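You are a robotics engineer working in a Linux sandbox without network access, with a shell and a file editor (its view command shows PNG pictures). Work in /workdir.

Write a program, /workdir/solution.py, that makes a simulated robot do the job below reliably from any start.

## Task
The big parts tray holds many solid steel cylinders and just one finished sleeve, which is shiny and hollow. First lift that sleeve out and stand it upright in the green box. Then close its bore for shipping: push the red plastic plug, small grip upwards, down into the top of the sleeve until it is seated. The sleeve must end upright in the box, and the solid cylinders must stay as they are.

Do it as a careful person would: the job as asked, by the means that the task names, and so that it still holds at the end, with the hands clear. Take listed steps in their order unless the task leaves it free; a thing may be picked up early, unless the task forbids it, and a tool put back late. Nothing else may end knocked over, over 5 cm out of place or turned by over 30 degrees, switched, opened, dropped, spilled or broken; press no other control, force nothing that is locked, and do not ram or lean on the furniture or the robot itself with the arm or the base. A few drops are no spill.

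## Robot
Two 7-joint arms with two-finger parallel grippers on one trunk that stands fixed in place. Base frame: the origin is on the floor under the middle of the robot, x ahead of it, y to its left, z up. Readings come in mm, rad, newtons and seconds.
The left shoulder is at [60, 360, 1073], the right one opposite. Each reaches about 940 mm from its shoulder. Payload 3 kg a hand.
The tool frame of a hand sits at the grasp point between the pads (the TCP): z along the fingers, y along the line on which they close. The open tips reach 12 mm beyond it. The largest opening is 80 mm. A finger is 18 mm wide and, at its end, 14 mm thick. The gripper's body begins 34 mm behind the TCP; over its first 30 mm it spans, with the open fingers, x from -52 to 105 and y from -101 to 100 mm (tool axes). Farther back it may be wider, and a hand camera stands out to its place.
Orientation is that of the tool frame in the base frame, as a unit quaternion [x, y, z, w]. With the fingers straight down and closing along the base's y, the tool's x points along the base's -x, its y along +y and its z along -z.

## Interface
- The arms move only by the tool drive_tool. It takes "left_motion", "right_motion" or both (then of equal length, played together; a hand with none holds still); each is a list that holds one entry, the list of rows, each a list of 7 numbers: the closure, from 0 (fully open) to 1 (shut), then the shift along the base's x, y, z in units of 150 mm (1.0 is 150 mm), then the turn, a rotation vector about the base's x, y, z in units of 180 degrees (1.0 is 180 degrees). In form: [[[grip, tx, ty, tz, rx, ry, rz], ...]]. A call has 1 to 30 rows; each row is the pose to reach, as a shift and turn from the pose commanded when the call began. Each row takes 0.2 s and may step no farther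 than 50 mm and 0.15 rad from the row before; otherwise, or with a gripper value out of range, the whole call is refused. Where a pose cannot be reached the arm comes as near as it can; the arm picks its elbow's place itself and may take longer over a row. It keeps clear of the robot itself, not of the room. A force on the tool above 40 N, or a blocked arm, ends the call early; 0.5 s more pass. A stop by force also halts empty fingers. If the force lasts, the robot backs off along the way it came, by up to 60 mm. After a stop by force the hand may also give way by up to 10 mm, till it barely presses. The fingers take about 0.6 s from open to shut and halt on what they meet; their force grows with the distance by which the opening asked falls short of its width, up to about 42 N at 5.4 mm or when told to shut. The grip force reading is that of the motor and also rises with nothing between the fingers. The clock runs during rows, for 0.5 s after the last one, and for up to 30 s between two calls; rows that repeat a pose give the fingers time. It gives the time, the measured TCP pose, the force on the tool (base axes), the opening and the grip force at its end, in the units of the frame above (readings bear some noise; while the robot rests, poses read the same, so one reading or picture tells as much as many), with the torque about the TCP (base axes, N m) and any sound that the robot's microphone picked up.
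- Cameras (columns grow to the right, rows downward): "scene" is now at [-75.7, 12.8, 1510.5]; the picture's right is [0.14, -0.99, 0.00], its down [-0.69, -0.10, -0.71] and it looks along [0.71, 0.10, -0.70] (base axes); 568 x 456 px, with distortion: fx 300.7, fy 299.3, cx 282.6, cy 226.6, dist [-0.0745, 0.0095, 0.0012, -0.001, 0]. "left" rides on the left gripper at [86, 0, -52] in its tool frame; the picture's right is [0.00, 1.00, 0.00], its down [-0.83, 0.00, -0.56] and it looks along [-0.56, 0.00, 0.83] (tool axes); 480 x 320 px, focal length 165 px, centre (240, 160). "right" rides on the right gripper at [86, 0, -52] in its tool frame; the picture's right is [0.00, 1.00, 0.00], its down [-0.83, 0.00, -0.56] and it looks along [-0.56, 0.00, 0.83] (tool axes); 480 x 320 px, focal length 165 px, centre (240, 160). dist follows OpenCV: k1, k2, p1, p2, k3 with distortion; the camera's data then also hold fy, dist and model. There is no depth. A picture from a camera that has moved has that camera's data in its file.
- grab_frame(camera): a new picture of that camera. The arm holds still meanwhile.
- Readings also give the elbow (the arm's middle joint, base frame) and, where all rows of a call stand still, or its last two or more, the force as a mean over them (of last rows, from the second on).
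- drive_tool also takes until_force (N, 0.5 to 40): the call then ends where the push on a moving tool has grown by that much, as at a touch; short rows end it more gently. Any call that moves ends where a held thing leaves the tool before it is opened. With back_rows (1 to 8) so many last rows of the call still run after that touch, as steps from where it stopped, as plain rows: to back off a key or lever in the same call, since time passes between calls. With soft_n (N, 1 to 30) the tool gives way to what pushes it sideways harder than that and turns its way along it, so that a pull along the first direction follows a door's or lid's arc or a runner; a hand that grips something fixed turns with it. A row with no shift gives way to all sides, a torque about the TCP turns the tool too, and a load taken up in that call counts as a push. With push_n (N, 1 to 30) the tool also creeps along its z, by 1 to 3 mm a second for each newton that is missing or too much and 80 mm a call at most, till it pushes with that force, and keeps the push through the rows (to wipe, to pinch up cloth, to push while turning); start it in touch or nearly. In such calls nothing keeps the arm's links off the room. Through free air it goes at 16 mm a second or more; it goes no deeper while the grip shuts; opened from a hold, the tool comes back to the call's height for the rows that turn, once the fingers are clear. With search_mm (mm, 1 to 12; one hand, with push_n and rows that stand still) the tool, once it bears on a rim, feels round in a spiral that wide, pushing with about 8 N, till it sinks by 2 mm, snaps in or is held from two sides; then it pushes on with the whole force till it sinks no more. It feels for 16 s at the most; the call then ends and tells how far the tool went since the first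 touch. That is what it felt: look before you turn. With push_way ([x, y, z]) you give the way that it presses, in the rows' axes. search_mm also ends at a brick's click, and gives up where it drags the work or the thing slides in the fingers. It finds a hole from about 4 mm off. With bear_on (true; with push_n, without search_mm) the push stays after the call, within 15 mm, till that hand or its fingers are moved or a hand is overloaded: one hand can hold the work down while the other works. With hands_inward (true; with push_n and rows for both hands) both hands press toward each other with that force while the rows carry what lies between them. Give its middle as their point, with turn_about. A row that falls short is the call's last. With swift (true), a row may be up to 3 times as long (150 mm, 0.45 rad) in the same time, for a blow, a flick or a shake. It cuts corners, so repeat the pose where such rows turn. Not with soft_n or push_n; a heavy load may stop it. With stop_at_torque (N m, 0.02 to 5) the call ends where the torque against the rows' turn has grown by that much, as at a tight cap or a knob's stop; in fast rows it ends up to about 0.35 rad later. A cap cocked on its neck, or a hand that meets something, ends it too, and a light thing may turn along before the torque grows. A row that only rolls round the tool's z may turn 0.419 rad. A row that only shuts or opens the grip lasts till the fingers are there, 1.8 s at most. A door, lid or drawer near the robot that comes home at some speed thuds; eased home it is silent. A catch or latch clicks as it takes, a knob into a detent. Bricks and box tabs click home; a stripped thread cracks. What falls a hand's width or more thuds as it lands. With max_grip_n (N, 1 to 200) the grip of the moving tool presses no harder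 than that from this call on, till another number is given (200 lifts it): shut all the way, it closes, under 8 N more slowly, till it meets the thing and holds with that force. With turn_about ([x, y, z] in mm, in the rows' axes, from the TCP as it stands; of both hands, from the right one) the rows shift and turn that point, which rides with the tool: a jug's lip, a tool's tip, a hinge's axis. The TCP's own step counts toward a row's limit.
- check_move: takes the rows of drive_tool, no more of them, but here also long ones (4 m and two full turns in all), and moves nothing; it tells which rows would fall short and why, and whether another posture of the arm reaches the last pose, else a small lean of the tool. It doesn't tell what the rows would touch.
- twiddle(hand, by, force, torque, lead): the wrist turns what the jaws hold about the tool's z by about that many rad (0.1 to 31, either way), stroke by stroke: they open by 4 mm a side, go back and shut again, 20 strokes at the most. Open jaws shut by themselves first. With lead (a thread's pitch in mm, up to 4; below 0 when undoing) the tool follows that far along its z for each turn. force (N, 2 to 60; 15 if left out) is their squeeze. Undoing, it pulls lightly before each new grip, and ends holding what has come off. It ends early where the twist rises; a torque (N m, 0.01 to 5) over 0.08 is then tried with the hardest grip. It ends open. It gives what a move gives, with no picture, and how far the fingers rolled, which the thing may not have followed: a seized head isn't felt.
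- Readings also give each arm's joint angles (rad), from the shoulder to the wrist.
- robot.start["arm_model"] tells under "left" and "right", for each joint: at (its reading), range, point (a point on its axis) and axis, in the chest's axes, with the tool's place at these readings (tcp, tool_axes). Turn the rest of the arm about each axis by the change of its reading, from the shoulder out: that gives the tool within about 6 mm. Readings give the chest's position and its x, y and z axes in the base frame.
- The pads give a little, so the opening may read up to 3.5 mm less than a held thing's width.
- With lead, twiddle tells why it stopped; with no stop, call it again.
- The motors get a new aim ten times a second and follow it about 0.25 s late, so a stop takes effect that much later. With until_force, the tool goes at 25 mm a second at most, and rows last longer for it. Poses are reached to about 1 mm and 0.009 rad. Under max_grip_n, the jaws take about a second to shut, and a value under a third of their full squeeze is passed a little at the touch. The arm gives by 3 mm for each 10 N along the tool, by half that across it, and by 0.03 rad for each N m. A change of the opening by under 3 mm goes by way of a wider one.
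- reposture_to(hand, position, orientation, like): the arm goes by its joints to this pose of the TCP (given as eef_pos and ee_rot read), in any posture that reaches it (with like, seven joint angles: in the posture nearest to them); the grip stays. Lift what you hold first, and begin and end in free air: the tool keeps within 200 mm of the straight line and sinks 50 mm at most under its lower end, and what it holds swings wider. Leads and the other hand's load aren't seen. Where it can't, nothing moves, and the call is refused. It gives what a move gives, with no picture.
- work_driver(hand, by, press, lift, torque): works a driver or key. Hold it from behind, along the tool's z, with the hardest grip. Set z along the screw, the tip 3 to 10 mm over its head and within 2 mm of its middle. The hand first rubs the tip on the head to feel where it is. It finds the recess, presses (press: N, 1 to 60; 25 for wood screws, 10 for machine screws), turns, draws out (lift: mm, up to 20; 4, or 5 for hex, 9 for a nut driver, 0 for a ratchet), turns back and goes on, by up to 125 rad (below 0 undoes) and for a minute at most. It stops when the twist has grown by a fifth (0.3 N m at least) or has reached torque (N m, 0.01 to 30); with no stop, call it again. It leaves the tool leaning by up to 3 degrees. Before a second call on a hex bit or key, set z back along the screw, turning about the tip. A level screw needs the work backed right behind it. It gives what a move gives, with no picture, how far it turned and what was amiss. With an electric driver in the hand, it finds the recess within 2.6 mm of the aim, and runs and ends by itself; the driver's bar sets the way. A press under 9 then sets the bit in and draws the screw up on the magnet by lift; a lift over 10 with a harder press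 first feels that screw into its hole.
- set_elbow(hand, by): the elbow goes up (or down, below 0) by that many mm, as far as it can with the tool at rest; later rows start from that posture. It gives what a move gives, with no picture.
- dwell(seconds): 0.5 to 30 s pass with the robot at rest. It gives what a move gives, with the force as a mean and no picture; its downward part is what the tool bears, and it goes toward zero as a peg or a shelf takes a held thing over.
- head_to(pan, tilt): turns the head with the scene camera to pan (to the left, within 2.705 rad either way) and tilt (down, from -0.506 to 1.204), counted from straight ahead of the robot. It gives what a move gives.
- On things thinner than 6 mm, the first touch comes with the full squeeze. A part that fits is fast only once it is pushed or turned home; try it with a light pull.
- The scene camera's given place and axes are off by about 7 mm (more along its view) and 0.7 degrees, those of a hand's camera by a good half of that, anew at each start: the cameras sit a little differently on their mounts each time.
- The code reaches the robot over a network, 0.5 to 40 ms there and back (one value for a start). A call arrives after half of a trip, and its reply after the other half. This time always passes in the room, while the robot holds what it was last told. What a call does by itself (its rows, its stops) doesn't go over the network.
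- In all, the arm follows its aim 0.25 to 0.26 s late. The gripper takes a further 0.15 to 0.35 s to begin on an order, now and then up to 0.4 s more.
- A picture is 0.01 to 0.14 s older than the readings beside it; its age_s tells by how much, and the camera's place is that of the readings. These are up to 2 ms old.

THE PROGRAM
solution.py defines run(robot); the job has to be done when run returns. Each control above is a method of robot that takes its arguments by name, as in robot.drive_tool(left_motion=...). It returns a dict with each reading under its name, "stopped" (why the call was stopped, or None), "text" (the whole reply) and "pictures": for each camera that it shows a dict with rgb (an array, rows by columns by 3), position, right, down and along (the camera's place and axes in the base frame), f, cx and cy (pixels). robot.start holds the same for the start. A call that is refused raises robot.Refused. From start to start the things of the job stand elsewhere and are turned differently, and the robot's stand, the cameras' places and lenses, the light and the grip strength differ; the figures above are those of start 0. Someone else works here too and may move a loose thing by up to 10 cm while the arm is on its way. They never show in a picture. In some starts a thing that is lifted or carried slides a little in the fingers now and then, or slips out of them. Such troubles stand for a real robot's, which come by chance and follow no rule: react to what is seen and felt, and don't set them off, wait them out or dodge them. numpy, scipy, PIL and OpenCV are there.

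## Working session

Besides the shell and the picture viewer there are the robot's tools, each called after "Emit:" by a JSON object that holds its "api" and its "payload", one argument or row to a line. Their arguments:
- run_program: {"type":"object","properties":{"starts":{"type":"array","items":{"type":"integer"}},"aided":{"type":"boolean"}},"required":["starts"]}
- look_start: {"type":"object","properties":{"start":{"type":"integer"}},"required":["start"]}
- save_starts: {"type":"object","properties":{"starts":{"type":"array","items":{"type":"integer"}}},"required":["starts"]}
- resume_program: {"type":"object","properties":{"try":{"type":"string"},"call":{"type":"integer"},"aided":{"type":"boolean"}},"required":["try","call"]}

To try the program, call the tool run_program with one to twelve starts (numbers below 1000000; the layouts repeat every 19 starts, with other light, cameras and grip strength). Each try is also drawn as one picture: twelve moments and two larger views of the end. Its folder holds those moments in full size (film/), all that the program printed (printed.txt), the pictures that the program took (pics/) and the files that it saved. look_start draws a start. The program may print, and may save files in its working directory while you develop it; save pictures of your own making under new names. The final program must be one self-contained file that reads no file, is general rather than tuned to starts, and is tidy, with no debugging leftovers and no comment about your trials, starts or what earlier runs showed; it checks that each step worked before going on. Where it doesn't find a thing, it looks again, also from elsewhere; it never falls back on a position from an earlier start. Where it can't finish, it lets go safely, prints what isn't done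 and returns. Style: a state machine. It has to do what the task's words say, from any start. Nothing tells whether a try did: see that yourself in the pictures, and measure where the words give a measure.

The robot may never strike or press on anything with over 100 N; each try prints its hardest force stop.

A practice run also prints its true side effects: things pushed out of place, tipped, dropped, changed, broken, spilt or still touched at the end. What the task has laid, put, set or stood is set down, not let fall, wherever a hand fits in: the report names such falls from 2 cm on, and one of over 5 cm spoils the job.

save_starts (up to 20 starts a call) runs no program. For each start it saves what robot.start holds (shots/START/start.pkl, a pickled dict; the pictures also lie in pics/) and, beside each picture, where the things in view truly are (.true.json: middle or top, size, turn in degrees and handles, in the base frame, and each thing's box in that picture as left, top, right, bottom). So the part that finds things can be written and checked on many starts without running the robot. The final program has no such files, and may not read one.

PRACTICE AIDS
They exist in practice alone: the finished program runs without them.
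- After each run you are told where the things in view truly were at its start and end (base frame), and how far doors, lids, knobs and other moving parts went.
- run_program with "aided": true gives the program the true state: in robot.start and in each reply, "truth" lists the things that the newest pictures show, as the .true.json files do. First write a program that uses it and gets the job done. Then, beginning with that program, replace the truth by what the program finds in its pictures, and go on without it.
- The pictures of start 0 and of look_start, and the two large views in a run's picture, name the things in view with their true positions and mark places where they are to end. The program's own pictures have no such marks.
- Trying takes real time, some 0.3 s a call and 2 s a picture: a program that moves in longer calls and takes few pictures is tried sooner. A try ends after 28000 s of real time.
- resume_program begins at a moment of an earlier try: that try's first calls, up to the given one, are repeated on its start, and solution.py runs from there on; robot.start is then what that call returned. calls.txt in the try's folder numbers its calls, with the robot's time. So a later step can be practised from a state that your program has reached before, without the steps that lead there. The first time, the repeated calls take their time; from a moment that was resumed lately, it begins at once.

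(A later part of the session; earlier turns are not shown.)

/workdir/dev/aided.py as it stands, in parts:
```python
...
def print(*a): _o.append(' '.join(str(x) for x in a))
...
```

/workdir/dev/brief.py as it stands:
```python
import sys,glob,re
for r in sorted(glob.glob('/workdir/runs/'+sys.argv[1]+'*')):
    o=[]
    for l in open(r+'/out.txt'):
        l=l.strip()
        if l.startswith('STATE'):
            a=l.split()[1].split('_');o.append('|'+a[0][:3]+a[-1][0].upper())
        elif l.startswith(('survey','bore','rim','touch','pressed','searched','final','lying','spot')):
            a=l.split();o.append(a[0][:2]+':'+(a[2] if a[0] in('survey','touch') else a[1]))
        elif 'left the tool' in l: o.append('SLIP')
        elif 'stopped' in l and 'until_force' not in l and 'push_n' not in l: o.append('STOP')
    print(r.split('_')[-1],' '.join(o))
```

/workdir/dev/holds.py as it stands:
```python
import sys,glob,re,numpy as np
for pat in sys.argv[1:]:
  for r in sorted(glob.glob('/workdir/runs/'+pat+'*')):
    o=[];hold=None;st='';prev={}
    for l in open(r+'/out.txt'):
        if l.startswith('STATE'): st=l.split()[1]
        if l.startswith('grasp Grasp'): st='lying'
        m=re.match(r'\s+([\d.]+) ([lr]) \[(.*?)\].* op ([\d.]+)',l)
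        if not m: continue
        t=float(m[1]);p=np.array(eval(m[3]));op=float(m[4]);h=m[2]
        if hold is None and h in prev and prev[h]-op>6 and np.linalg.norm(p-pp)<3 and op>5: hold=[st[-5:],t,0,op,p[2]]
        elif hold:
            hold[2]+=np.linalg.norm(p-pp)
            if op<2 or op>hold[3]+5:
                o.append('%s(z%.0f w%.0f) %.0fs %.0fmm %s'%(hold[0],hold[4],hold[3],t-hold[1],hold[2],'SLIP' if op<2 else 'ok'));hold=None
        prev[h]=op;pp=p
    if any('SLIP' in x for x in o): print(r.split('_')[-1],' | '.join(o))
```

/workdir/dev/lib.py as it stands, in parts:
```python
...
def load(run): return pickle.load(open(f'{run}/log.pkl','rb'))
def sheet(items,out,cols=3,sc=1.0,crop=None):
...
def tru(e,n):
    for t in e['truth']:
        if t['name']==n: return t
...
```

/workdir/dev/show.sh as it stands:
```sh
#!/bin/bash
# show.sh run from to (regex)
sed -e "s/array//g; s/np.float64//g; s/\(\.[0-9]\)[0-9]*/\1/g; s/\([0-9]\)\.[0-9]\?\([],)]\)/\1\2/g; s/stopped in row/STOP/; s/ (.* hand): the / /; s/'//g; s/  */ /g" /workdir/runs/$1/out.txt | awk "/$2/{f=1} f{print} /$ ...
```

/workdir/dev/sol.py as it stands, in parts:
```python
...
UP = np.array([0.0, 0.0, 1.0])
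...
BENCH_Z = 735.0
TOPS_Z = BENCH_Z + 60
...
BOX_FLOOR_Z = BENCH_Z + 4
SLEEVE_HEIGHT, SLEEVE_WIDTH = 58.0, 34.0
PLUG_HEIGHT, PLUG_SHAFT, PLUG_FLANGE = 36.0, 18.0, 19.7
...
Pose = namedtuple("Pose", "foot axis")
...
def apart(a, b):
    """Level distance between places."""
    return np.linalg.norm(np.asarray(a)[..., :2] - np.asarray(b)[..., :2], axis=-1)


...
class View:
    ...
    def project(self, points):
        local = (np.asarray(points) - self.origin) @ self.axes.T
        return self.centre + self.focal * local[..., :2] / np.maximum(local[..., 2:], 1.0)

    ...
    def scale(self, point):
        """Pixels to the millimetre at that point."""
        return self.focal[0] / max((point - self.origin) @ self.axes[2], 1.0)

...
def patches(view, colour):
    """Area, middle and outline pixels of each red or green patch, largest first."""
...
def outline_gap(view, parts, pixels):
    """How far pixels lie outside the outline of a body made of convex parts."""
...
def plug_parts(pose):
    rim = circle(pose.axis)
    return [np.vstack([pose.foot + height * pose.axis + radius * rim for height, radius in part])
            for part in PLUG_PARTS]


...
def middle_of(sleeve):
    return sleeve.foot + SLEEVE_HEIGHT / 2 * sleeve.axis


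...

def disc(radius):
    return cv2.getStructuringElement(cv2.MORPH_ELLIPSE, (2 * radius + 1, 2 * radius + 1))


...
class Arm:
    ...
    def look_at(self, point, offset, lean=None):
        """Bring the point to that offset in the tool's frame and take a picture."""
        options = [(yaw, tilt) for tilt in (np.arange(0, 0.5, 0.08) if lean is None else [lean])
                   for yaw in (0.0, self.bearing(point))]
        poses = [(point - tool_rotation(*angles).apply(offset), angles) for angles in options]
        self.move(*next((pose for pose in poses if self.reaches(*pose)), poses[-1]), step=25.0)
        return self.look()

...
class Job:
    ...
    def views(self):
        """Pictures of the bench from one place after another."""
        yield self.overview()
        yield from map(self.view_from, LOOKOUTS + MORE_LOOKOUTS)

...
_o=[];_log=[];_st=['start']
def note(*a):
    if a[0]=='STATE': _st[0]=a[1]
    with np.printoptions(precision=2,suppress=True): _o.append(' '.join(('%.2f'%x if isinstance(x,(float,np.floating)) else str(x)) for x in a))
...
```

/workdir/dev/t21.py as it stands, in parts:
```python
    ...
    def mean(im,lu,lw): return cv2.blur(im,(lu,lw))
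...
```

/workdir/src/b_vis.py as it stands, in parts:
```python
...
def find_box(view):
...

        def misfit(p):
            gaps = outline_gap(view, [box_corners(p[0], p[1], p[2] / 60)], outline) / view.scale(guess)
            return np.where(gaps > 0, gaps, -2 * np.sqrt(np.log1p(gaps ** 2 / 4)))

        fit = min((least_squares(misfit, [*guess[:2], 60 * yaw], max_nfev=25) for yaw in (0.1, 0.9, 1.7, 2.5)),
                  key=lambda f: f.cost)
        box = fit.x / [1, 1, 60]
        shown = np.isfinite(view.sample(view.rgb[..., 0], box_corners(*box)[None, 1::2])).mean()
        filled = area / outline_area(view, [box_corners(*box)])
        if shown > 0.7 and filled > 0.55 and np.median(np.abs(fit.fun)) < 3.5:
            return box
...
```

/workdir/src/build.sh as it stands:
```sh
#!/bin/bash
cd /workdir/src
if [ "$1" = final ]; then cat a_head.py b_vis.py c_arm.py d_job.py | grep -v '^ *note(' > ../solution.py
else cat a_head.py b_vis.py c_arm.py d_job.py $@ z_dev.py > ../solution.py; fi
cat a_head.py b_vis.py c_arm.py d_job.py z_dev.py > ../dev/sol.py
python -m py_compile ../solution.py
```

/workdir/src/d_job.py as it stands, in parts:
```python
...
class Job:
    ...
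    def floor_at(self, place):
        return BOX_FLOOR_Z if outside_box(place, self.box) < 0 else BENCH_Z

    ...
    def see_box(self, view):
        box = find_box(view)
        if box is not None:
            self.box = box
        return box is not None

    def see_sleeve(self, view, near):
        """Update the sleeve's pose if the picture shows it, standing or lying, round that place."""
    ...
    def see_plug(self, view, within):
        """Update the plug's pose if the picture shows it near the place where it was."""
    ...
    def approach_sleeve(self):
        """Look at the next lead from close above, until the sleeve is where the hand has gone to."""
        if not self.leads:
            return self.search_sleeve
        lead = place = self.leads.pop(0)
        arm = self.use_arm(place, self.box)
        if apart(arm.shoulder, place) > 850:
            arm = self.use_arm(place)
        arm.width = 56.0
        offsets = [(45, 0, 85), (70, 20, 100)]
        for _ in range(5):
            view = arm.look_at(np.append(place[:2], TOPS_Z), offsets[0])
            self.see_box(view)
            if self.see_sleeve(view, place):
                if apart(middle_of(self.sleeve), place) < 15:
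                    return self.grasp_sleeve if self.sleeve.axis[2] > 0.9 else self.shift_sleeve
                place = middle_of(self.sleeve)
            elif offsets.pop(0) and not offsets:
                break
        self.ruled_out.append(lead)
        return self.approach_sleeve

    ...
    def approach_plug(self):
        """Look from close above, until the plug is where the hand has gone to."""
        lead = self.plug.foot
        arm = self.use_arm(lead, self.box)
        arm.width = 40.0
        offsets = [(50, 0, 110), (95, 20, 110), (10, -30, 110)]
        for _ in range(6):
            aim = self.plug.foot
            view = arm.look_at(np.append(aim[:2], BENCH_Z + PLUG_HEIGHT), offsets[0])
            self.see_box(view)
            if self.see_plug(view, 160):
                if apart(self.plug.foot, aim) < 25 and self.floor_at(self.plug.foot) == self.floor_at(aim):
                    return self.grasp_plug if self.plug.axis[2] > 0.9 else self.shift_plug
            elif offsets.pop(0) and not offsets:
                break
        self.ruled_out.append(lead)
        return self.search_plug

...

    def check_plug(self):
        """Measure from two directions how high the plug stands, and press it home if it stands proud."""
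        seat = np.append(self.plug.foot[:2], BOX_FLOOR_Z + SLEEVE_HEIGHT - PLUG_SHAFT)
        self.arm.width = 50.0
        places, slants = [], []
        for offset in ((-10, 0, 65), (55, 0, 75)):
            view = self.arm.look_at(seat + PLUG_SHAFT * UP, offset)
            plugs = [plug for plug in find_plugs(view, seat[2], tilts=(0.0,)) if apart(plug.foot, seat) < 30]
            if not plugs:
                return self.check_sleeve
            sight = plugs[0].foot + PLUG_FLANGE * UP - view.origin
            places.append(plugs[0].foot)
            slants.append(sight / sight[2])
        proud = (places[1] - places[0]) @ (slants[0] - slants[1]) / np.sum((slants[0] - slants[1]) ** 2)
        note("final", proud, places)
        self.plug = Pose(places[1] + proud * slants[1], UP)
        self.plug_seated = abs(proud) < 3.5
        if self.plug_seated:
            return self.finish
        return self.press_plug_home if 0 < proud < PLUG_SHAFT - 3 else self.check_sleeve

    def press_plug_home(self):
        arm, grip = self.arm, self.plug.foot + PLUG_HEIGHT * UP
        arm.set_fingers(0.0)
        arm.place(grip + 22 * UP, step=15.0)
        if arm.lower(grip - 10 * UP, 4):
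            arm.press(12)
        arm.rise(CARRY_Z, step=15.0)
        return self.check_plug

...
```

```bash
cd /workdir; python - <<'E'
import re
p='src/b_vis.py';s=open(p).read()
new='''def find_plug_in_sleeve(views, top):
    """Foot of the plug that stands in the sleeve with that top, from pictures taken at two slants; or None."""
    outlines = []
    for view in views:
        near = [outline for _, middle, outline in patches(view, "red")
                if np.linalg.norm(middle - view.project(top + 8 * UP)) < 25 * view.scale(top)]
        if not near or len(near[0]) < 15:
            return None
        outlines.append(near[0])

    def misfit(foot):
        parts = [np.maximum(part, [-np.inf, -np.inf, top[2]]) for part in plug_parts(Pose(foot, UP))]
        return np.concatenate([outline_gap(view, parts, outline) for view, outline in zip(views, outlines)])

    fit = least_squares(misfit, top - PLUG_SHAFT * UP, loss="soft_l1")
    note("seatfit", np.abs(fit.fun).mean())
    return fit.x if np.abs(fit.fun).mean() < 1.5 else None


def disc(radius):'''
s=s.replace('def disc(radius):',new,1);open(p,'w').write(s)
E
src/build.sh; cat > dev/t31.py <<'E'
import sys,glob;sys.path.insert(0,'/workdir/dev')
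from lib import *
import sol
for run in sorted(glob.glob('/workdir/runs/01[2-9]*')):
    try: L=load(run)
    except Exception: continue
    I=[i for i,e in enumerate(L) if e['tag']=='check_plug']
    if len(I)<2: continue
    L,get=views(run,L);I=I[-2:];t=tru(L[I[-1]],'bore plug')
    if not t: continue
    c=np.array(t['centre']);sol._o.clear()
    f=sol.find_plug_in_sleeve([get(i) for i in I],np.append(c[:2]+[1,-1],797.))
    print(run[-11:],c,None if f is None else np.round(f-(c-[0,0,18]),1),sol._o)
E
python dev/t31.py
```

```text
012_start16 [461.  21. 797.] [0.2 0.6 1.6] ['seatfit 0.28']
012_start19 [530.  48. 797.] [-1.1 -0.4  1.4] ['seatfit 0.46']
012_start20 [595. -44. 797.] [-1.   0.1  1. ] ['seatfit 0.27']
012_start28 [515.  88. 797.] [-0.8  0.3  1.9] ['seatfit 0.27']
/012_start7 [564. 143. 797.] [-0.8 -0.3  1.6] ['seatfit 0.30']
/018_start2 [502. 144. 797.] [-0.3  0.   1.3] ['seatfit 0.26']
018_start46 [473. 254. 797.] [-0.1  0.5  0.7] ['seatfit 0.37']
/018_start8 [473. 255. 797.] [-0.9 -0.4  2.4] ['seatfit 0.36']
```

```bash
cd /workdir; python - <<'E'
p='src/b_vis.py';s=open(p).read()
old=s[s.index("    def misfit(foot):"):s.index("def disc(radius):")]
new='''    def misfit(p):
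        parts = [np.maximum(part, [-np.inf, -np.inf, top[2]]) for part in plug_parts(Pose(p[:3], UP))]
        return np.concatenate([outline_gap(view, parts, outline) for view, outline in zip(views, outlines)]) - p[3]

    fit = least_squares(misfit, [*top - PLUG_SHAFT * UP, 0.0], loss="soft_l1")
    note("seatfit", np.abs(fit.fun).mean(), fit.x[3])
    return fit.x[:3] if np.abs(fit.fun).mean() < 1.5 else None


'''
open('/tmp/b_vis_keep.py','w').write(s)
s=s.replace(old,new);open(p,'w').write(s)
E
src/build.sh; python dev/t31.py
```

```text
012_start16 [461.  21. 797.] [0.4 0.6 1.3] ['seatfit 0.27 0.14']
012_start19 [530.  48. 797.] [-0.7 -0.3  0.5] ['seatfit 0.38 0.43']
012_start20 [595. -44. 797.] [-0.8  0.1  0.6] ['seatfit 0.23 0.23']
012_start28 [515.  88. 797.] [-0.6  0.3  1.5] ['seatfit 0.25 0.16']
/012_start7 [564. 143. 797.] [-0.5 -0.3  0.9] ['seatfit 0.21 0.32']
/018_start2 [502. 144. 797.] [-0.2  0.   1.1] ['seatfit 0.24 0.09']
018_start46 [473. 254. 797.] [0.1 0.5 0.2] ['seatfit 0.32 0.27']
/018_start8 [473. 255. 797.] [-0.7 -0.4  1.8] ['seatfit 0.30 0.25']
```

```bash
cd /workdir; python - <<'E'
p='src/d_job.py';s=open(p).read()
old=s[s.index("    def check_plug(self):"):s.index("    def press_plug_home(self):")]
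new='''    def check_plug(self):
        """Measure from two directions how high the plug stands, and press it home if it stands proud."""
        top = np.append(self.plug.foot[:2], BOX_FLOOR_Z + SLEEVE_HEIGHT)
        self.arm.width = 50.0
        foot = find_plug_in_sleeve([self.arm.look_at(top, offset) for offset in ((-10, 0, 65), (55, 0, 75))], top)
        if foot is None:
            return self.check_sleeve
        proud = foot[2] + PLUG_SHAFT - top[2]
        note("final", proud, foot)
        self.plug, self.plug_seated = Pose(foot, UP), abs(proud) < 3.5
        if self.plug_seated:
            return self.finish
        return self.press_plug_home if 0 < proud < PLUG_SHAFT - 3 else self.check_sleeve

'''
s=s.replace(old,new)
s=s.replace('''        offsets = [(45, 0, 85), (70, 20, 100)]
        for _ in range(5):
            view = arm.look_at(np.append(place[:2], TOPS_Z), offsets[0])
            self.see_box(view)
            if self.see_sleeve(view, place):
                if apart(middle_of(self.sleeve), place) < 15:
                    return self.grasp_sleeve if self.sleeve.axis[2] > 0.9 else self.shift_sleeve
                place = middle_of(self.sleeve)
            elif offsets.pop(0) and not offsets:
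                break
''','''        for offset in ((45, 0, 85), (70, 20, 100)):
            for _ in range(3):
                view = arm.look_at(np.append(place[:2], TOPS_Z), offset)
                self.see_box(view)
                if not self.see_sleeve(view, place):
                    break
                if apart(middle_of(self.sleeve), place) < 15:
                    return self.grasp_sleeve if self.sleeve.axis[2] > 0.9 else self.shift_sleeve
                place = middle_of(self.sleeve)
''')
s=s.replace('''        offsets = [(50, 0, 110), (95, 20, 110), (10, -30, 110)]
        for _ in range(6):
            aim = self.plug.foot
            view = arm.look_at(np.append(aim[:2], BENCH_Z + PLUG_HEIGHT), offsets[0])
            self.see_box(view)
            if self.see_plug(view, 160):
                if apart(self.plug.foot, aim) < 25 and self.floor_at(self.plug.foot) == self.floor_at(aim):
                    return self.grasp_plug if self.plug.axis[2] > 0.9 else self.shift_plug
            elif offsets.pop(0) and not offsets:
                break
''','''        for offset in ((50, 0, 110), (95, 20, 110), (10, -30, 110)):
            for _ in range(3):
                aim = self.plug.foot
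                view = arm.look_at(np.append(aim[:2], BENCH_Z + PLUG_HEIGHT), offset)
                self.see_box(view)
                if not self.see_plug(view, 160):
                    break
                if apart(self.plug.foot, aim) < 25 and self.floor_at(self.plug.foot) == self.floor_at(aim):
                    return self.grasp_plug if self.plug.axis[2] > 0.9 else self.shift_plug
''')
open(p,'w').write(s)
E
src/build.sh
```

```text
(no output)
```

Emit:
{"api": "run_program", "payload": {
  "starts": [6,10,13,15,22,24],
  "aided": true
}}

```text
start 6: the program ran to its end; ended at 93 s after 58 calls; force stops 0; side effects: none; picture: runs/019_start6/film.png
truly, at the start (base frame, mm): turned sleeve middle [742.0, -365.0, 769.0], turned -175.0 degrees; pass box top [497.0, 43.0, 739.0], turned 49.0 degrees; bore plug middle [669.0, 349.0, 753.0], turned -71.0 degrees; sleeve bore top [742.0, -365.0, 780.0], turned 101.0 degrees; parts box middle [497.0, 43.0, 762.0], turned 49.0 degrees; steel blank middle [767.0, 169.0, 765.0], turned 123.0 degrees; steel blank middle [767.0, 277.0, 765.0], turned -68.0 degrees; steel blank middle [766.0, 98.0, 765.0], turned 153.0 degrees; steel blank middle [766.0, -11.0, 765.0], turned -166.0 degrees; steel blank middle [874.0, 168.0, 765.0], turned -58.0 degrees; steel blank middle [874.0, 277.0, 765.0], turned -100.0 degrees; steel blank middle [875.0, 99.0, 765.0], turned -33.0 degrees; steel blank middle [767.0, -79.0, 765.0], turned 84.0 degrees; steel blank middle [875.0, -10.0, 765.0], turned 91.0 degrees; steel blank middle [940.0, 169.0, 765.0], turned 119.0 degrees; steel blank middle [940.0, 276.0, 765.0], turned 49.0 degrees
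truly, at the end (base frame, mm): turned sleeve middle [498.0, 42.0, 768.0], turned -175.0 degrees; pass box top [497.0, 43.0, 739.0], turned 49.0 degrees; bore plug middle [498.0, 42.0, 797.0], turned -64.0 degrees; sleeve bore top [498.0, 42.0, 779.0], turned 101.0 degrees; steel blank middle [767.0, 277.0, 765.0], turned -68.0 degrees
truly, parts that move: parts scale tare button slides from 0 (shut) to 2 (open) mm: -0 at the start, -0 to -0 on the way, -0 at the end

start 10: the program ran to its end; ended at 120 s after 76 calls; force stops 0; side effects: none; picture: runs/019_start10/film.png
truly, at the start (base frame, mm): turned sleeve middle [744.0, -174.0, 764.0], turned 146.0 degrees; pass box top [380.0, 81.0, 739.0], turned -171.0 degrees; bore plug middle [538.0, 246.0, 753.0], turned 141.0 degrees; sleeve bore top [744.0, -174.0, 775.0], turned 62.0 degrees; steel blank middle [667.0, 169.0, 765.0], turned 123.0 degrees; steel blank middle [667.0, 277.0, 765.0], turned -68.0 degrees; steel blank middle [666.0, 99.0, 765.0], turned 153.0 degrees; steel blank middle [774.0, 168.0, 765.0], turned -58.0 degrees; steel blank middle [774.0, 277.0, 765.0], turned -100.0 degrees; steel blank middle [775.0, 99.0, 765.0], turned -33.0 degrees; steel blank middle [666.0, -11.0, 765.0], turned -166.0 degrees; parts box middle [380.0, 81.0, 762.0], turned -171.0 degrees; steel blank middle [840.0, 169.0, 765.0], turned 119.0 degrees; steel blank middle [840.0, 276.0, 765.0], turned 49.0 degrees; steel blank middle [841.0, 99.0, 765.0], turned -144.0 degrees; steel blank middle [775.0, -10.0, 765.0], turned 91.0 degrees
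truly, at the end (base frame, mm): turned sleeve middle [383.0, 81.0, 768.0], turned 135.0 degrees; pass box top [380.0, 81.0, 739.0], turned -171.0 degrees; bore plug middle [383.0, 81.0, 797.0], turned 140.0 degrees; sleeve bore top [383.0, 81.0, 779.0], turned 52.0 degrees; steel blank middle [667.0, 277.0, 765.0], turned -68.0 degrees; parts scale middle [735.0, 630.0, 744.0], turned -90.0 degrees; steel blank middle [774.0, 277.0, 765.0], turned -100.0 degrees; steel blank middle [667.0, 169.0, 765.0], turned 123.0 degrees
truly, parts that move: parts scale tare button slides from 0 (shut) to 2 (open) mm: -0 at the start, -0 to -0 on the way, -0 at the end

start 13: the program ran to its end; ended at 159 s after 95 calls; force stops 0; side effects: none; picture: runs/019_start13/film.png
truly, at the start (base frame, mm): turned sleeve middle [685.0, -341.0, 764.0], turned -54.0 degrees; pass box top [452.0, 84.0, 739.0], turned -102.0 degrees; bore plug middle [526.0, 267.0, 753.0], turned 62.0 degrees; sleeve bore top [685.0, -341.0, 775.0], turned -137.0 degrees; parts box middle [452.0, 84.0, 762.0], turned -102.0 degrees; steel blank middle [667.0, 169.0, 765.0], turned 123.0 degrees; steel blank middle [666.0, 99.0, 765.0], turned 153.0 degrees; steel blank middle [667.0, 277.0, 765.0], turned -68.0 degrees; steel blank middle [667.0, -79.0, 765.0], turned 84.0 degrees; steel blank middle [666.0, -11.0, 765.0], turned -166.0 degrees; steel blank middle [774.0, 168.0, 765.0], turned -58.0 degrees; steel blank middle [775.0, 99.0, 765.0], turned -33.0 degrees; steel blank middle [774.0, 277.0, 765.0], turned -100.0 degrees; steel blank middle [775.0, -81.0, 765.0], turned 173.0 degrees; steel blank middle [841.0, -260.0, 765.0], turned 130.0 degrees;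 steel blank middle [775.0, -10.0, 765.0], turned 91.0 degrees
truly, at the end (base frame, mm): turned sleeve middle [455.0, 84.0, 768.0], turned -92.0 degrees; pass box top [452.0, 84.0, 739.0], turned -102.0 degrees; bore plug middle [454.0, 84.0, 797.0], turned 63.0 degrees; sleeve bore top [455.0, 84.0, 779.0], turned -175.0 degrees; steel blank middle [667.0, 277.0, 765.0], turned -68.0 degrees; parts scale middle [735.0, 630.0, 744.0], turned -90.0 degrees; steel blank middle [774.0, 277.0, 765.0], turned -100.0 degrees; steel blank middle [841.0, -367.0, 765.0], turned -89.0 degrees; steel blank middle [841.0, -438.0, 765.0], turned -33.0 degrees
truly, parts that move: parts scale tare button slides from 0 (shut) to 2 (open) mm: -0 at the start, -0 to -0 on the way, -0 at the end

start 15: the program ran to its end; ended at 108 s after 71 calls; force stops 0; side effects: sleeve tipped; picture: runs/019_start15/film.png
truly, at the start (base frame, mm): turned sleeve middle [749.0, -262.0, 764.0], turned -66.0 degrees; pass box top [485.0, 95.0, 739.0], turned 95.0 degrees; bore plug middle [493.0, 267.0, 753.0], turned -71.0 degrees; sleeve bore top [749.0, -262.0, 775.0], turned -150.0 degrees; steel blank middle [717.0, 169.0, 765.0], turned 123.0 degrees; steel blank middle [717.0, 277.0, 765.0], turned -68.0 degrees; steel blank middle [716.0, 99.0, 765.0], turned 153.0 degrees; parts box middle [485.0, 95.0, 762.0], turned 95.0 degrees; steel blank middle [824.0, 169.0, 765.0], turned -58.0 degrees; steel blank middle [824.0, 278.0, 765.0], turned -100.0 degrees; steel blank middle [825.0, 99.0, 765.0], turned -33.0 degrees; steel blank middle [716.0, -10.0, 765.0], turned -166.0 degrees; steel blank middle [890.0, 170.0, 765.0], turned 119.0 degrees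; steel blank middle [890.0, 276.0, 765.0], turned 49.0 degrees; steel blank middle [891.0, 99.0, 765.0], turned -144.0 degrees; steel blank middle [825.0, -10.0, 765.0], turned 91.0 degrees
truly, at the end (base frame, mm): turned sleeve middle [491.0, 95.0, 768.0], turned 32.0 degrees; pass box top [485.0, 95.0, 739.0], turned 95.0 degrees; bore plug middle [491.0, 95.0, 797.0], turned -68.0 degrees; sleeve bore top [491.0, 95.0, 757.0], turned 115.0 degrees; steel blank middle [717.0, 277.0, 765.0], turned -68.0 degrees; parts scale middle [785.0, 630.0, 744.0], turned -90.0 degrees
truly, parts that move: parts scale tare button slides from 0 (shut) to 2 (open) mm: -0 at the start, -0 to -0 on the way, -0 at the end

start 22: the program ran to its end; ended at 190 s after 120 calls; force stops 0; side effects: sleeve tipped; sleeve on the floor; sleeve was dropped, not set down; picture: runs/019_start22/film.png
truly, at the start (base frame, mm): turned sleeve middle [749.0, -317.0, 764.0], turned 156.0 degrees; pass box top [472.0, 113.0, 739.0], turned -138.0 degrees; bore plug middle [581.0, 289.0, 753.0], turned -2.0 degrees; sleeve bore top [749.0, -317.0, 775.0], turned 72.0 degrees; parts box middle [472.0, 113.0, 762.0], turned -138.0 degrees; steel blank middle [666.0, 149.0, 765.0], turned 153.0 degrees; steel blank middle [667.0, 219.0, 765.0], turned 123.0 degrees; steel blank middle [666.0, 39.0, 765.0], turned -166.0 degrees; steel blank middle [667.0, 327.0, 765.0], turned -68.0 degrees; steel blank middle [667.0, -29.0, 765.0], turned 84.0 degrees; steel blank middle [775.0, 149.0, 765.0], turned -33.0 degrees; steel blank middle [775.0, 218.0, 765.0], turned -58.0 degrees; steel blank middle [841.0, -317.0, 765.0], turned -89.0 degrees; steel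 blank middle [775.0, 40.0, 765.0], turned 91.0 degrees; steel blank middle [842.0, -388.0, 765.0], turned -33.0 degrees; steel blank middle [841.0, -210.0, 765.0], turned 130.0 degrees
truly, at the end (base frame, mm): turned sleeve middle [311.0, -110.0, 29.0], turned 77.0 degrees; pass box top [472.0, 113.0, 739.0], turned -138.0 degrees; bore plug middle [581.0, 289.0, 753.0], turned -2.0 degrees; sleeve bore top [311.0, -110.0, 18.0], turned 160.0 degrees; parts scale tare button middle [649.0, 625.0, 754.0], slid to -0.0 (shut 0.0, open 2.0); steel blank middle [667.0, 327.0, 765.0], turned -68.0 degrees; steel blank middle [667.0, 219.0, 765.0], turned 123.0 degrees; steel blank middle [774.0, 327.0, 765.0], turned -100.0 degrees; parts scale middle [735.0, 680.0, 744.0], turned -90.0 degrees; steel blank middle [842.0, -388.0, 765.0], turned -33.0 degrees
truly, parts that move: parts scale tare button slides from 0 (shut) to 2 (open) mm: -0 at the start, -0 to -0 on the way, -0 at the end; comparator zero button slides from 0 (shut) to 4 (open) mm: -0 at the start, -0 to -0 on the way, -0 at the end
The sleeve was not found.
Not done: the sleeve does not stand in the green box.
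Not done: the plug is not seated in the sleeve.

start 24: the program ran to its end; ended at 208 s after 126 calls; force stops 0; side effects: none; picture: runs/019_start24/film.png
truly, at the start (base frame, mm): turned sleeve middle [797.0, -208.0, 769.0], turned 170.0 degrees; pass box top [449.0, 260.0, 739.0], turned 108.0 degrees; bore plug middle [596.0, 337.0, 753.0], turned -57.0 degrees; sleeve bore top [797.0, -208.0, 780.0], turned 86.0 degrees; steel blank middle [717.0, -79.0, 765.0], turned 84.0 degrees; steel blank middle [717.0, 277.0, 765.0], turned -68.0 degrees; steel blank middle [717.0, 169.0, 765.0], turned 123.0 degrees; steel blank middle [716.0, 99.0, 765.0], turned 153.0 degrees; steel blank middle [716.0, -11.0, 765.0], turned -166.0 degrees; parts box middle [449.0, 260.0, 762.0], turned 108.0 degrees; steel blank middle [825.0, -81.0, 765.0], turned 173.0 degrees; steel blank middle [824.0, 277.0, 765.0], turned -100.0 degrees; steel blank middle [824.0, 168.0, 765.0], turned -58.0 degrees; steel blank middle [892.0, -189.0, 765.0], turned 5.0 degrees; steel blank middle [891.0, -260.0, 765.0], turned 130.0 degrees; steel blank middle [825.0, 99.0, 765.0], turned -33.0 degrees
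truly, at the end (base frame, mm): turned sleeve middle [452.0, 260.0, 768.0], turned 11.0 degrees; pass box top [449.0, 260.0, 739.0], turned 108.0 degrees; bore plug middle [452.0, 260.0, 797.0], turned -60.0 degrees; sleeve bore top [452.0, 260.0, 779.0], turned -72.0 degrees; parts box middle [449.0, 260.0, 762.0], turned 108.0 degrees; parts scale tare button middle [699.0, 575.0, 754.0], slid to -0.0 (shut 0.0, open 2.0); steel blank middle [717.0, 277.0, 765.0], turned -68.0 degrees; parts scale middle [785.0, 630.0, 744.0], turned -90.0 degrees
truly, parts that move: parts scale tare button slides from 0 (shut) to 2 (open) mm: -0 at the start, -0 to -0 on the way, -0 at the end
```

```bash
cd /workdir; python dev/brief.py 019; dev/show.sh 019_start15 'STATE grasp_sleeve' 'STATE search_plug' 170;  echo; dev/show.sh 019_start22 'STATE grasp_sleeve' 'STATE search_sleeve' 170
```

```text
start10 |staS |seaB |seaS su:[0.6] su:[0.6] su:[0.3] su:[0.49] su:[0.47] |appS bo:8.02 ly:-5.23 |graS bo:8.81 SLIP |appS bo:7.71 ly:-4.82 |graS bo:9.56 SLIP |appS bo:7.81 ly:-3.37 |graS bo:9.79 |carS |carS |setD |cheS ri:0.52 |seaP |appP |graP |aimP ri:0.58 |insP to:18.66 pr:18.76 |cheP fi:1.03 |finF
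start13 |staS |seaB |seaS su:[0.27] su:[0.26] su:[0.26] su:[0.87] su:[0.75] |appS bo:7.52 ly:-2.83 |graS bo:6.74 SLIP |appS bo:-3.33 ly:5.48 bo:-3.80 ly:6.68 |shiS |appS bo:-1.88 ly:5.11 |shiS to:True |appS bo:4.01 ly:-5.81 |graS bo:6.42 |carS |setD |cheS ri:0.47 |seaP |appP |graP |aimP ri:0.49 |insP to:17.87 pr:17.97 |cheP fi:0.31 |finF
start15 |staS |seaB |seaS su:[] su:[] su:[0.46] su:[0.27] su:[0.49] |appS bo:6.90 ly:-5.32 |graS bo:9.47 SLIP |appS bo:14.97 ly:-4.98 bo:-1.75 ly:-3.35 bo:2.73 ly:-3.97 |graS bo:9.71 |carS |setD |cheS ri:0.71 |seaP |appP |graP |aimP ri:0.75 |insP to:17.66 pr:17.66 |cheP fi:1.12 |finF
start22 |staS |seaB |seaS su:[0.25 su:[0.41 su:[0.74 su:[0.89 su:[0.51 |appS bo:12.28 ly:-2.19 |graS bo:7.23 SLIP |appS bo:11.42 ly:-0.79 |graS bo:7.88 |carS SLIP |appS bo:2.79 ly:-1.03 bo:0.58 ly:-2.87 |graS bo:14.16 SLIP |appS bo:6.95 ly:-0.77 |graS bo:12.72 |carS SLIP |appS bo:0.17 ly:-1.38 bo:0.59 ly:-3.46 |appS |seaS su:[0.15] su:[0.28 su:[0.28 su:[0.28 su:[0.28 |appS bo:-7.75 ly:-6.30 bo:-7.34 ly:-3.19 |appS bo:-5.02 ly:-6.37 bo:-5.36 ly:-5.59 |appS bo:-7.13 ly:-2.42 bo:-7.11 ly:-1.44 |appS bo:-6.11 ly:-3.48 bo:-4.23 ly:-4.44 |appS |seaS su:[0.12] su:[0.16 su:[0.23 su:[0.16 su:[0.16] |appS bo:-7.77 ly:-4.25 bo:-6.61 ly:-1.48 |appS |seaS su:[] su:[0.13] su:[0.22] su:[0.13] su:[] su:[] su:[] su:[] su:[] |finF
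start24 |staS |seaB |seaS su:[] su:[] su:[0.53] su:[0.4] su:[0.31] |appS bo:7.27 ly:-2.91 |graS bo:6.00 SLIP |appS bo:5.77 ly:-1.63 |graS bo:5.91 |carS SLIP |appS bo:-6.12 ly:6.78 bo:-2.54 ly:4.75 |shiS to:True |appS bo:5.08 ly:-2.79 |graS bo:6.02 SLIP |appS bo:2.68 ly:-2.71 |graS bo:5.24 SLIP |appS bo:6.34 ly:-3.39 |graS bo:4.94 SLIP |appS bo:3.66 ly:-3.52 |graS bo:5.29 |carS |setD |cheS ri:0.64 |seaP |appP |graP |appP |graP |aimP ri:0.68 |insP to:17.55 pr:17.95 |cheP fi:0.50 |finF
start6 |staS |seaB |seaS su:[] su:[] su:[] su:[0.68] su:[0.79] |appS bo:11.39 ly:-7.01 |graS bo:9.20 |carS |setD |cheS ri:0.52 |seaP |appP |graP |aimP ri:0.53 |insP to:18.12 pr:18.22 |cheP fi:0.78 |finF
STATE grasp_sleeve
 23.8 r [749, -262, 820] [0, 0, 0] F [0, 0, 0] op 56.0 
 24.8 r [747, -262, 819] [0, 0, 0] F [-0, 0, 0] op 56.0 
 pic 8 right [(eeve, [749, -262, 764], 0), (plug, [493, 267, 753], 0)]
bore 9.4 [ 745.1 -261.6 ]
 28.5 r [746, -263, 776] [0, 0, 0] F [0, -0, -0] op 56.0 {until_force: 5} 
 30.4 r [746, -262, 777] [0, 0, 0] F [-0, 0, 0] op 34.1 
 33.3 r [747, -264, 860] [-0, -0, 0] F [0, 0, -0] op 0.1 STOP 7 held thing left the tool; the commanded pose is now the measured one
 35.2 r [747, -264, 860] [-0, -0, 0] F [-0, 0, -0] op 49.8 
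STATE approach_sleeve
 36.4 r [790, -264, 880] [0, 0, 0] F [1, 0, -0] op 55.8 
 pic 9 right [(eeve, [789, -176, 764], 180), (plug, [493, 267, 753], 0)]
bore 14.9 [ 786.5 -177]
lying -4.9 [ 818.1 -181.3 752. ] 90.0
 38.2 r [826, -178, 883] [-0, -5, -0] F [0, -0, 0] op 55.8 
 pic 10 right [(eeve, [789, -176, 764], 180), (plug, [493, 267, 753], 0)]
bore -1.7 [ 785.5 -175]
lying -3.3 [857.5 -38.7 752. ] 116.8
 39.7 r [840, -198, 903] [0, -9, -0] F [0, -0, -0] op 55.8 
 pic 11 right [(eeve, [789, -176, 764], 180), (plug, [493, 267, 753], 0)]
bore 2.7 [ 786.6 -176]
lying -3.9 [855.7 -56.7 752. ] 296.8
STATE grasp_sleeve
 41.9 r [786, -172, 820] [-0, -0, 0] F [0, -0, -0] op 55.8 
 42.9 r [787, -177, 820] [-0, -0, 0] F [-1, 0, -0] op 55.8 
 pic 12 right [(eeve, [789, -176, 764], 180), (plug, [493, 267, 753], 0)]
bore 9.7 [ 785.4 -174]
 46.6 r [785, -177, 776] [0, -0, -0] F [-1, -0, -0] op 55.8 {until_force: 5} 
 48.7 r [785, -177, 777] [0, -0, 0] F [-0, -0, 0] op 34.2 
 50.7 r [784, -175, 858] [0, 0, 0] F [-0, 0, -2] op 34.2 
STATE carry_sleeve
 53.4 r [636, 8, 863] [0, 0, 0] F [-0, -0, -2] op 34.2 
 55.6 r [485, 93, 860] [0, -0, 0] F [0, 0, -2] op 34.2 
 pic 13 right [(eeve, [489, 94, 848], 180), (plug, [493, 267, 753], 0), ( box, [485, 95, 762], 0)]
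STATE set_sleeve_down
 60.8 r [486, 94, 795] [0, -0, 0] F [-0, -0, -2] op 34.2 {until_force: 5} 
 62.6 r [487, 95, 781] [0, 0, 0] F [-0, -0, -2] op 34.2 {until_force: 5} STOP 6 force on the tool changed by as much as was asked; the commanded pose now lies on the rows
 64.5 r [487, 95, 781] [0, 0, 0] F [1, 0, 0] op 50.2 
 66.0 r [487, 96, 860] [-0, -0, -0] F [-0, 0, -0] op 50.2 
STATE check_sleeve
 67.1 r [505, 93, 876] [-0, 0, -0] F [-0, 1, 0] op 50.2 
 pic 14 right [(eeve, [491, 95, 768], 180), (plug, [493, 267, 753], 0), ( box, [485, 95, 762], 0)]
rim 0.7 [489.4 94]
STATE search_plug

STATE grasp_sleeve
 23.8 r [744, -319, 819] [0, -0, -0] F [-0, 0, -0] op 56.4 
 24.7 r [746, -317, 820] [-0, 0, -0] F [0, 0, -0] op 56.4 
 pic 8 right [(eeve, [749, -317, 764], 0), (plug, [581, 289, 753], 0)]
bore 7.2 [ 746.0 -316]
 28.5 r [749, -317, 775] [-0, 0, -0] F [-0, -0, 0] op 56.4 {until_force: 5} 
 30.4 r [749, -317, 775] [-0, 0, -0] F [-0, -1, 0] op 34.4 
 33.2 r [750, -317, 859] [-0, -0, 0] F [0, -0, -0] op 0.0 STOP 7 held thing left the tool; the commanded pose is now the measured one
 35.4 r [750, -317, 859] [-0, -0, 0] F [1, -0, -0] op 50.2 
STATE approach_sleeve
 36.6 r [793, -317, 881] [-0, -0, 0] F [0, 0, -0] op 56.2 
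 pic 9 right [(eeve, [752, -319, 764], 0), (plug, [581, 289, 753], 0)]
bore 11.4 [ 749.6 -318]
lying -0.7 [ 762.5 -291.4 752. ] 0.0
STATE grasp_sleeve
 38.6 r [750, -317, 818] [-0, -0, 0] F [0, 0, -0] op 56.2 
 39.5 r [750, -319, 819] [0, 0, 0] F [-0, 0, 0] op 56.2 
 pic 10 right [(eeve, [752, -319, 764], 0), (plug, [581, 289, 753], 0)]
bore 7.8 [ 747.9 -318]
 43.3 r [749, -319, 777] [0, -0, -0] F [-0, -0, 0] op 56.2 {until_force: 5} 
 45.4 r [749, -319, 777] [0, -0, -0] F [-0, 2, 0] op 33.9 
 47.3 r [749, -320, 859] [-0, 0, -0] F [-0, 0, -1] op 33.9 
STATE carry_sleeve
 51.1 r [635, -4, 860] [-0, -0, 0] F [-0, -0, -0] op 0.0 STOP 15 held thing left the tool; the commanded pose is now the measured one
 53.0 r [635, -4, 860] [-0, -0, 0] F [-0, 0, 0] op 50.4 
STATE approach_sleeve
 54.2 r [681, -2, 879] [-0, 0, -0] F [-0, -0, 0] op 56.1 
 pic 11 right [(eeve, [667, -82, 764], 0), (plug, [581, 289, 753], 0)]
bore 2.7 [663.5 -78]
lying -1.0 [598.1 11.3 752. ] 352.2
 56.0 r [706, -78, 879] [-0, -0, 0] F [0, 0, -0] op 56.1 
 pic 12 right [(eeve, [667, -82, 764], 0), (plug, [581, 289, 753], 0)]
bore 0.5 [664.6 -82]
lying -2.8 [669.1 -10.4 752. ] 150.0
STATE grasp_sleeve
 58.9 r [664, -83, 821] [57, 0, -0] F [0, -0, -0] op 56.1 
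 pic 13 right [(eeve, [667, -82, 764], 0), (plug, [581, 289, 753], 0), ( box, [472, 113, 762], 0)]
bore 14.1 [665.3 -84]
 62.6 r [666, -84, 776] [57, 0, -0] F [0, 0, 0] op 56.1 {until_force: 5} 
 64.8 r [666, -83, 777] [57, 0, -0] F [0, 0, -0] op 33.6 
 66.9 r [667, -84, 859] [57, 0, -0] F [-0, 0, 0] op 0.0 STOP 7 held thing left the tool; the commanded pose is now the measured one
 69.0 r [667, -84, 859] [57, 0, -0] F [-0, 0, 0] op 49.6 
STATE approach_sleeve
 71.5 r [711, -84, 880] [0, 0, 0] F [-0, 0, -0] op 55.3 
 pic 14 right [(eeve, [668, -73, 764], 0), (plug, [581, 289, 753], 0)]
bore 6.9 [665.7 -73]
lying -0.7 [676.0 -24.1 752. ] 272.2
STATE grasp_sleeve
 74.8 r [665, -73, 820] [71, -0, -0] F [0, -0, -0] op 55.3 
 pic 15 right [(eeve, [668, -73, 764], 0), (plug, [581, 289, 753], 0), ( box, [472, 113, 762], 0)]
bore 12.7 [666.3 -76]
 78.6 r [666, -73, 777] [72, -0, 0] F [-0, 0, 0] op 55.3 {until_force: 5} 
 80.5 r [666, -73, 777] [72, -0, 0] F [0, 0, 0] op 34.0 
 82.4 r [666, -74, 858] [72, 0, 0] F [-0, -0, -2] op 34.0 
STATE carry_sleeve
 84.4 r [644, -6, 860] [53, 0, 0] F [0, -0, 1] op 0.1 STOP 4 held thing left the tool; the commanded pose is now the measured one
 86.3 r [644, -6, 860] [53, 0, 0] F [-0, 0, -0] op 49.8 
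STATE approach_sleeve
 88.7 r [690, -4, 879] [-0, -0, -0] F [0, -0, -0] op 55.7 
 pic 16 right [(eeve, [311, -110, 29], 180), (plug, [581, 289, 753], 0), ( box, [472, 113, 762], 0)]
bore 0.1 [645.6 23]
lying -1.3 [604.8 11.3 752. ] 0.0
 90.2 r [715, -28, 895] [0, 0, 0] F [0, -0, -0] op 55.7 
 pic 17 right [(eeve, [311, -110, 29], 180), (plug, [581, 289, 753], 0)]
bore 0.5 [652.6 17]
lying -3.4 [673.9 44.5 752. ] 267.7
STATE approach_sleeve
STATE search_sleeve
```

```bash
cd /workdir; python dev/holds.py 012 014 015 017 019 | cut -c1-260; cat dev/t25.py | head -30; python dev/t25.py 019
```

```text
start10 leeve(z780 w34) 8s 570mm SLIP
start13 leeve(z779 w34) 2s 85mm SLIP | leeve(z779 w34) 5s 394mm SLIP
start15 leeve(z779 w34) 5s 368mm SLIP
start22 leeve(z779 w34) 5s 326mm SLIP
start24 leeve(z780 w34) 4s 289mm SLIP
start6 leeve(z779 w34) 18s 720mm ok | _plug(z771 w11) 5s 308mm SLIP
start40 fetch(z780 w34) 9s 775mm SLIP | lying(z762 w33) 2s 99mm SLIP | lying(z755 w33) 5s 139mm SLIP | fetch(z779 w34) 8s 231mm ok | lying(z754 w58) 2s 88mm SLIP | lying(z753 w58) 17s 243mm ok | lying(z760 w34) 2s 77mm SLIP | lying(z755 w33) 8s 121mm SLIP | ly
start43 fetch(z779 w33) 8s 157mm ok | lying(z761 w33) 2s 104mm SLIP | lying(z755 w33) 15s 256mm ok | lying(z760 w33) 15s 197mm ok | fetch(z777 w34) 9s 237mm ok | lying(z757 w33) 8s 116mm SLIP | lying(z761 w33) 5s 116mm SLIP | lying(z754 w34) 2s 110mm SLIP | ly
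start44 fetch(z780 w34) 2s 83mm SLIP | lying(z755 w34) 2s 100mm SLIP | lying(z761 w33) 22s 876mm ok | fetch(z780 w33) 8s 118mm ok
start24 fetch(z778 w34) 9s 207mm ok | fetch(z780 w34) 2s 85mm SLIP | lying(z762 w33) 15s 377mm ok | lying(z754 w33) 14s 228mm ok | lying(z760 w33) 2s 91mm SLIP | lying(z761 w34) 14s 389mm ok | lying(z756 w34) 2s 110mm SLIP | lying(z761 w34) 6s 140mm SLIP
start47 fetch(z779 w34) 2s 86mm SLIP | fetch(z779 w33) 13s 602mm ok | fetch(z780 w34) 9s 207mm ok
start10 leeve(z777 w34) 2s 79mm SLIP | leeve(z777 w34) 2s 84mm SLIP | leeve(z777 w33) 18s 700mm ok | _plug(z772 w11) 15s 384mm ok
start13 leeve(z777 w34) 2s 83mm SLIP | leeve(z751 w33) 3s 87mm SLIP | leeve(z753 w34) 10s 82mm ok | leeve(z777 w34) 19s 921mm ok | _plug(z772 w11) 15s 378mm ok
start15 leeve(z777 w34) 3s 83mm SLIP | leeve(z777 w34) 16s 570mm ok | _plug(z771 w10) 18s 375mm ok
start22 leeve(z776 w34) 3s 84mm SLIP | leeve(z778 w34) 6s 418mm SLIP | leeve(z777 w34) 2s 83mm SLIP | leeve(z777 w34) 4s 153mm SLIP
start24 leeve(z777 w34) 2s 84mm SLIP | leeve(z777 w33) 6s 511mm SLIP | leeve(z750 w34) 20s 287mm ok | leeve(z777 w33) 2s 84mm SLIP | leeve(z778 w33) 2s 81mm SLIP | leeve(z779 w34) 2s 75mm SLIP | leeve(z778 w33) 14s 448mm ok | _plug(z771 w11) 14s 253mm ok
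import glob,re,numpy as np,sys
for r in sorted(sum((glob.glob('/workdir/runs/'+p+'*') for p in sys.argv[1:]),[])):
    o=[];slip=None;prev=None;last=None
    for l in open(r+'/out.txt'):
        m=re.match(r'\s+([\d.]+) ([lr]) \[(.*?)\].* op ([\d.]+)',l)
        if m:
            p=np.array(eval(m[3]))
            if 'left the tool' in l: slip=(p,np.linalg.norm((p-prev)[:2]),pop,last)
            prev=p;pop=float(m[4])
        m=re.search(r"\('eeve', (\[.*?\]), (\d+)\)",l)
        if m:
            last=int(m[2])
            if slip and slip[2]>20:
                c=np.array(eval(m[1]));o.append('%s%s z%.0f->%s d%.0f'%('L' if slip[3]>40 else 'S','mv' if slip[1]>20 else '',slip[0][2],'L' if last>40 else 'S',np.linalg.norm((c-slip[0])[:2])))
            slip=None
    if o: print(r[-11:],' | '.join(o))
019_start10 S z856->S d3 | S z861->S d5
019_start13 S z860->L d76
019_start15 S z860->L d97
019_start22 S z860->S d2 | Smv z860->S d83 | S z860->S d11 | Smv z860->L d349
019_start24 S z861->S d4 | Smv z860->L d134 | S z860->S d2 | S z859->S d3 | S z854->S d3
```

```bash
cd /workdir; python - <<'E'
import sys;sys.path.insert(0,'dev')
from lib import *
L=load('runs/019_start15')
sheet([(f'{i} {L[i]["tag"]}',L[i]['pictures'][L[i]['cam']]['rgb']) for i in (5,7,9,11,10,14)],'/tmp/a.png',cols=2,sc=1.6)
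E
```

```text
(no output)
```

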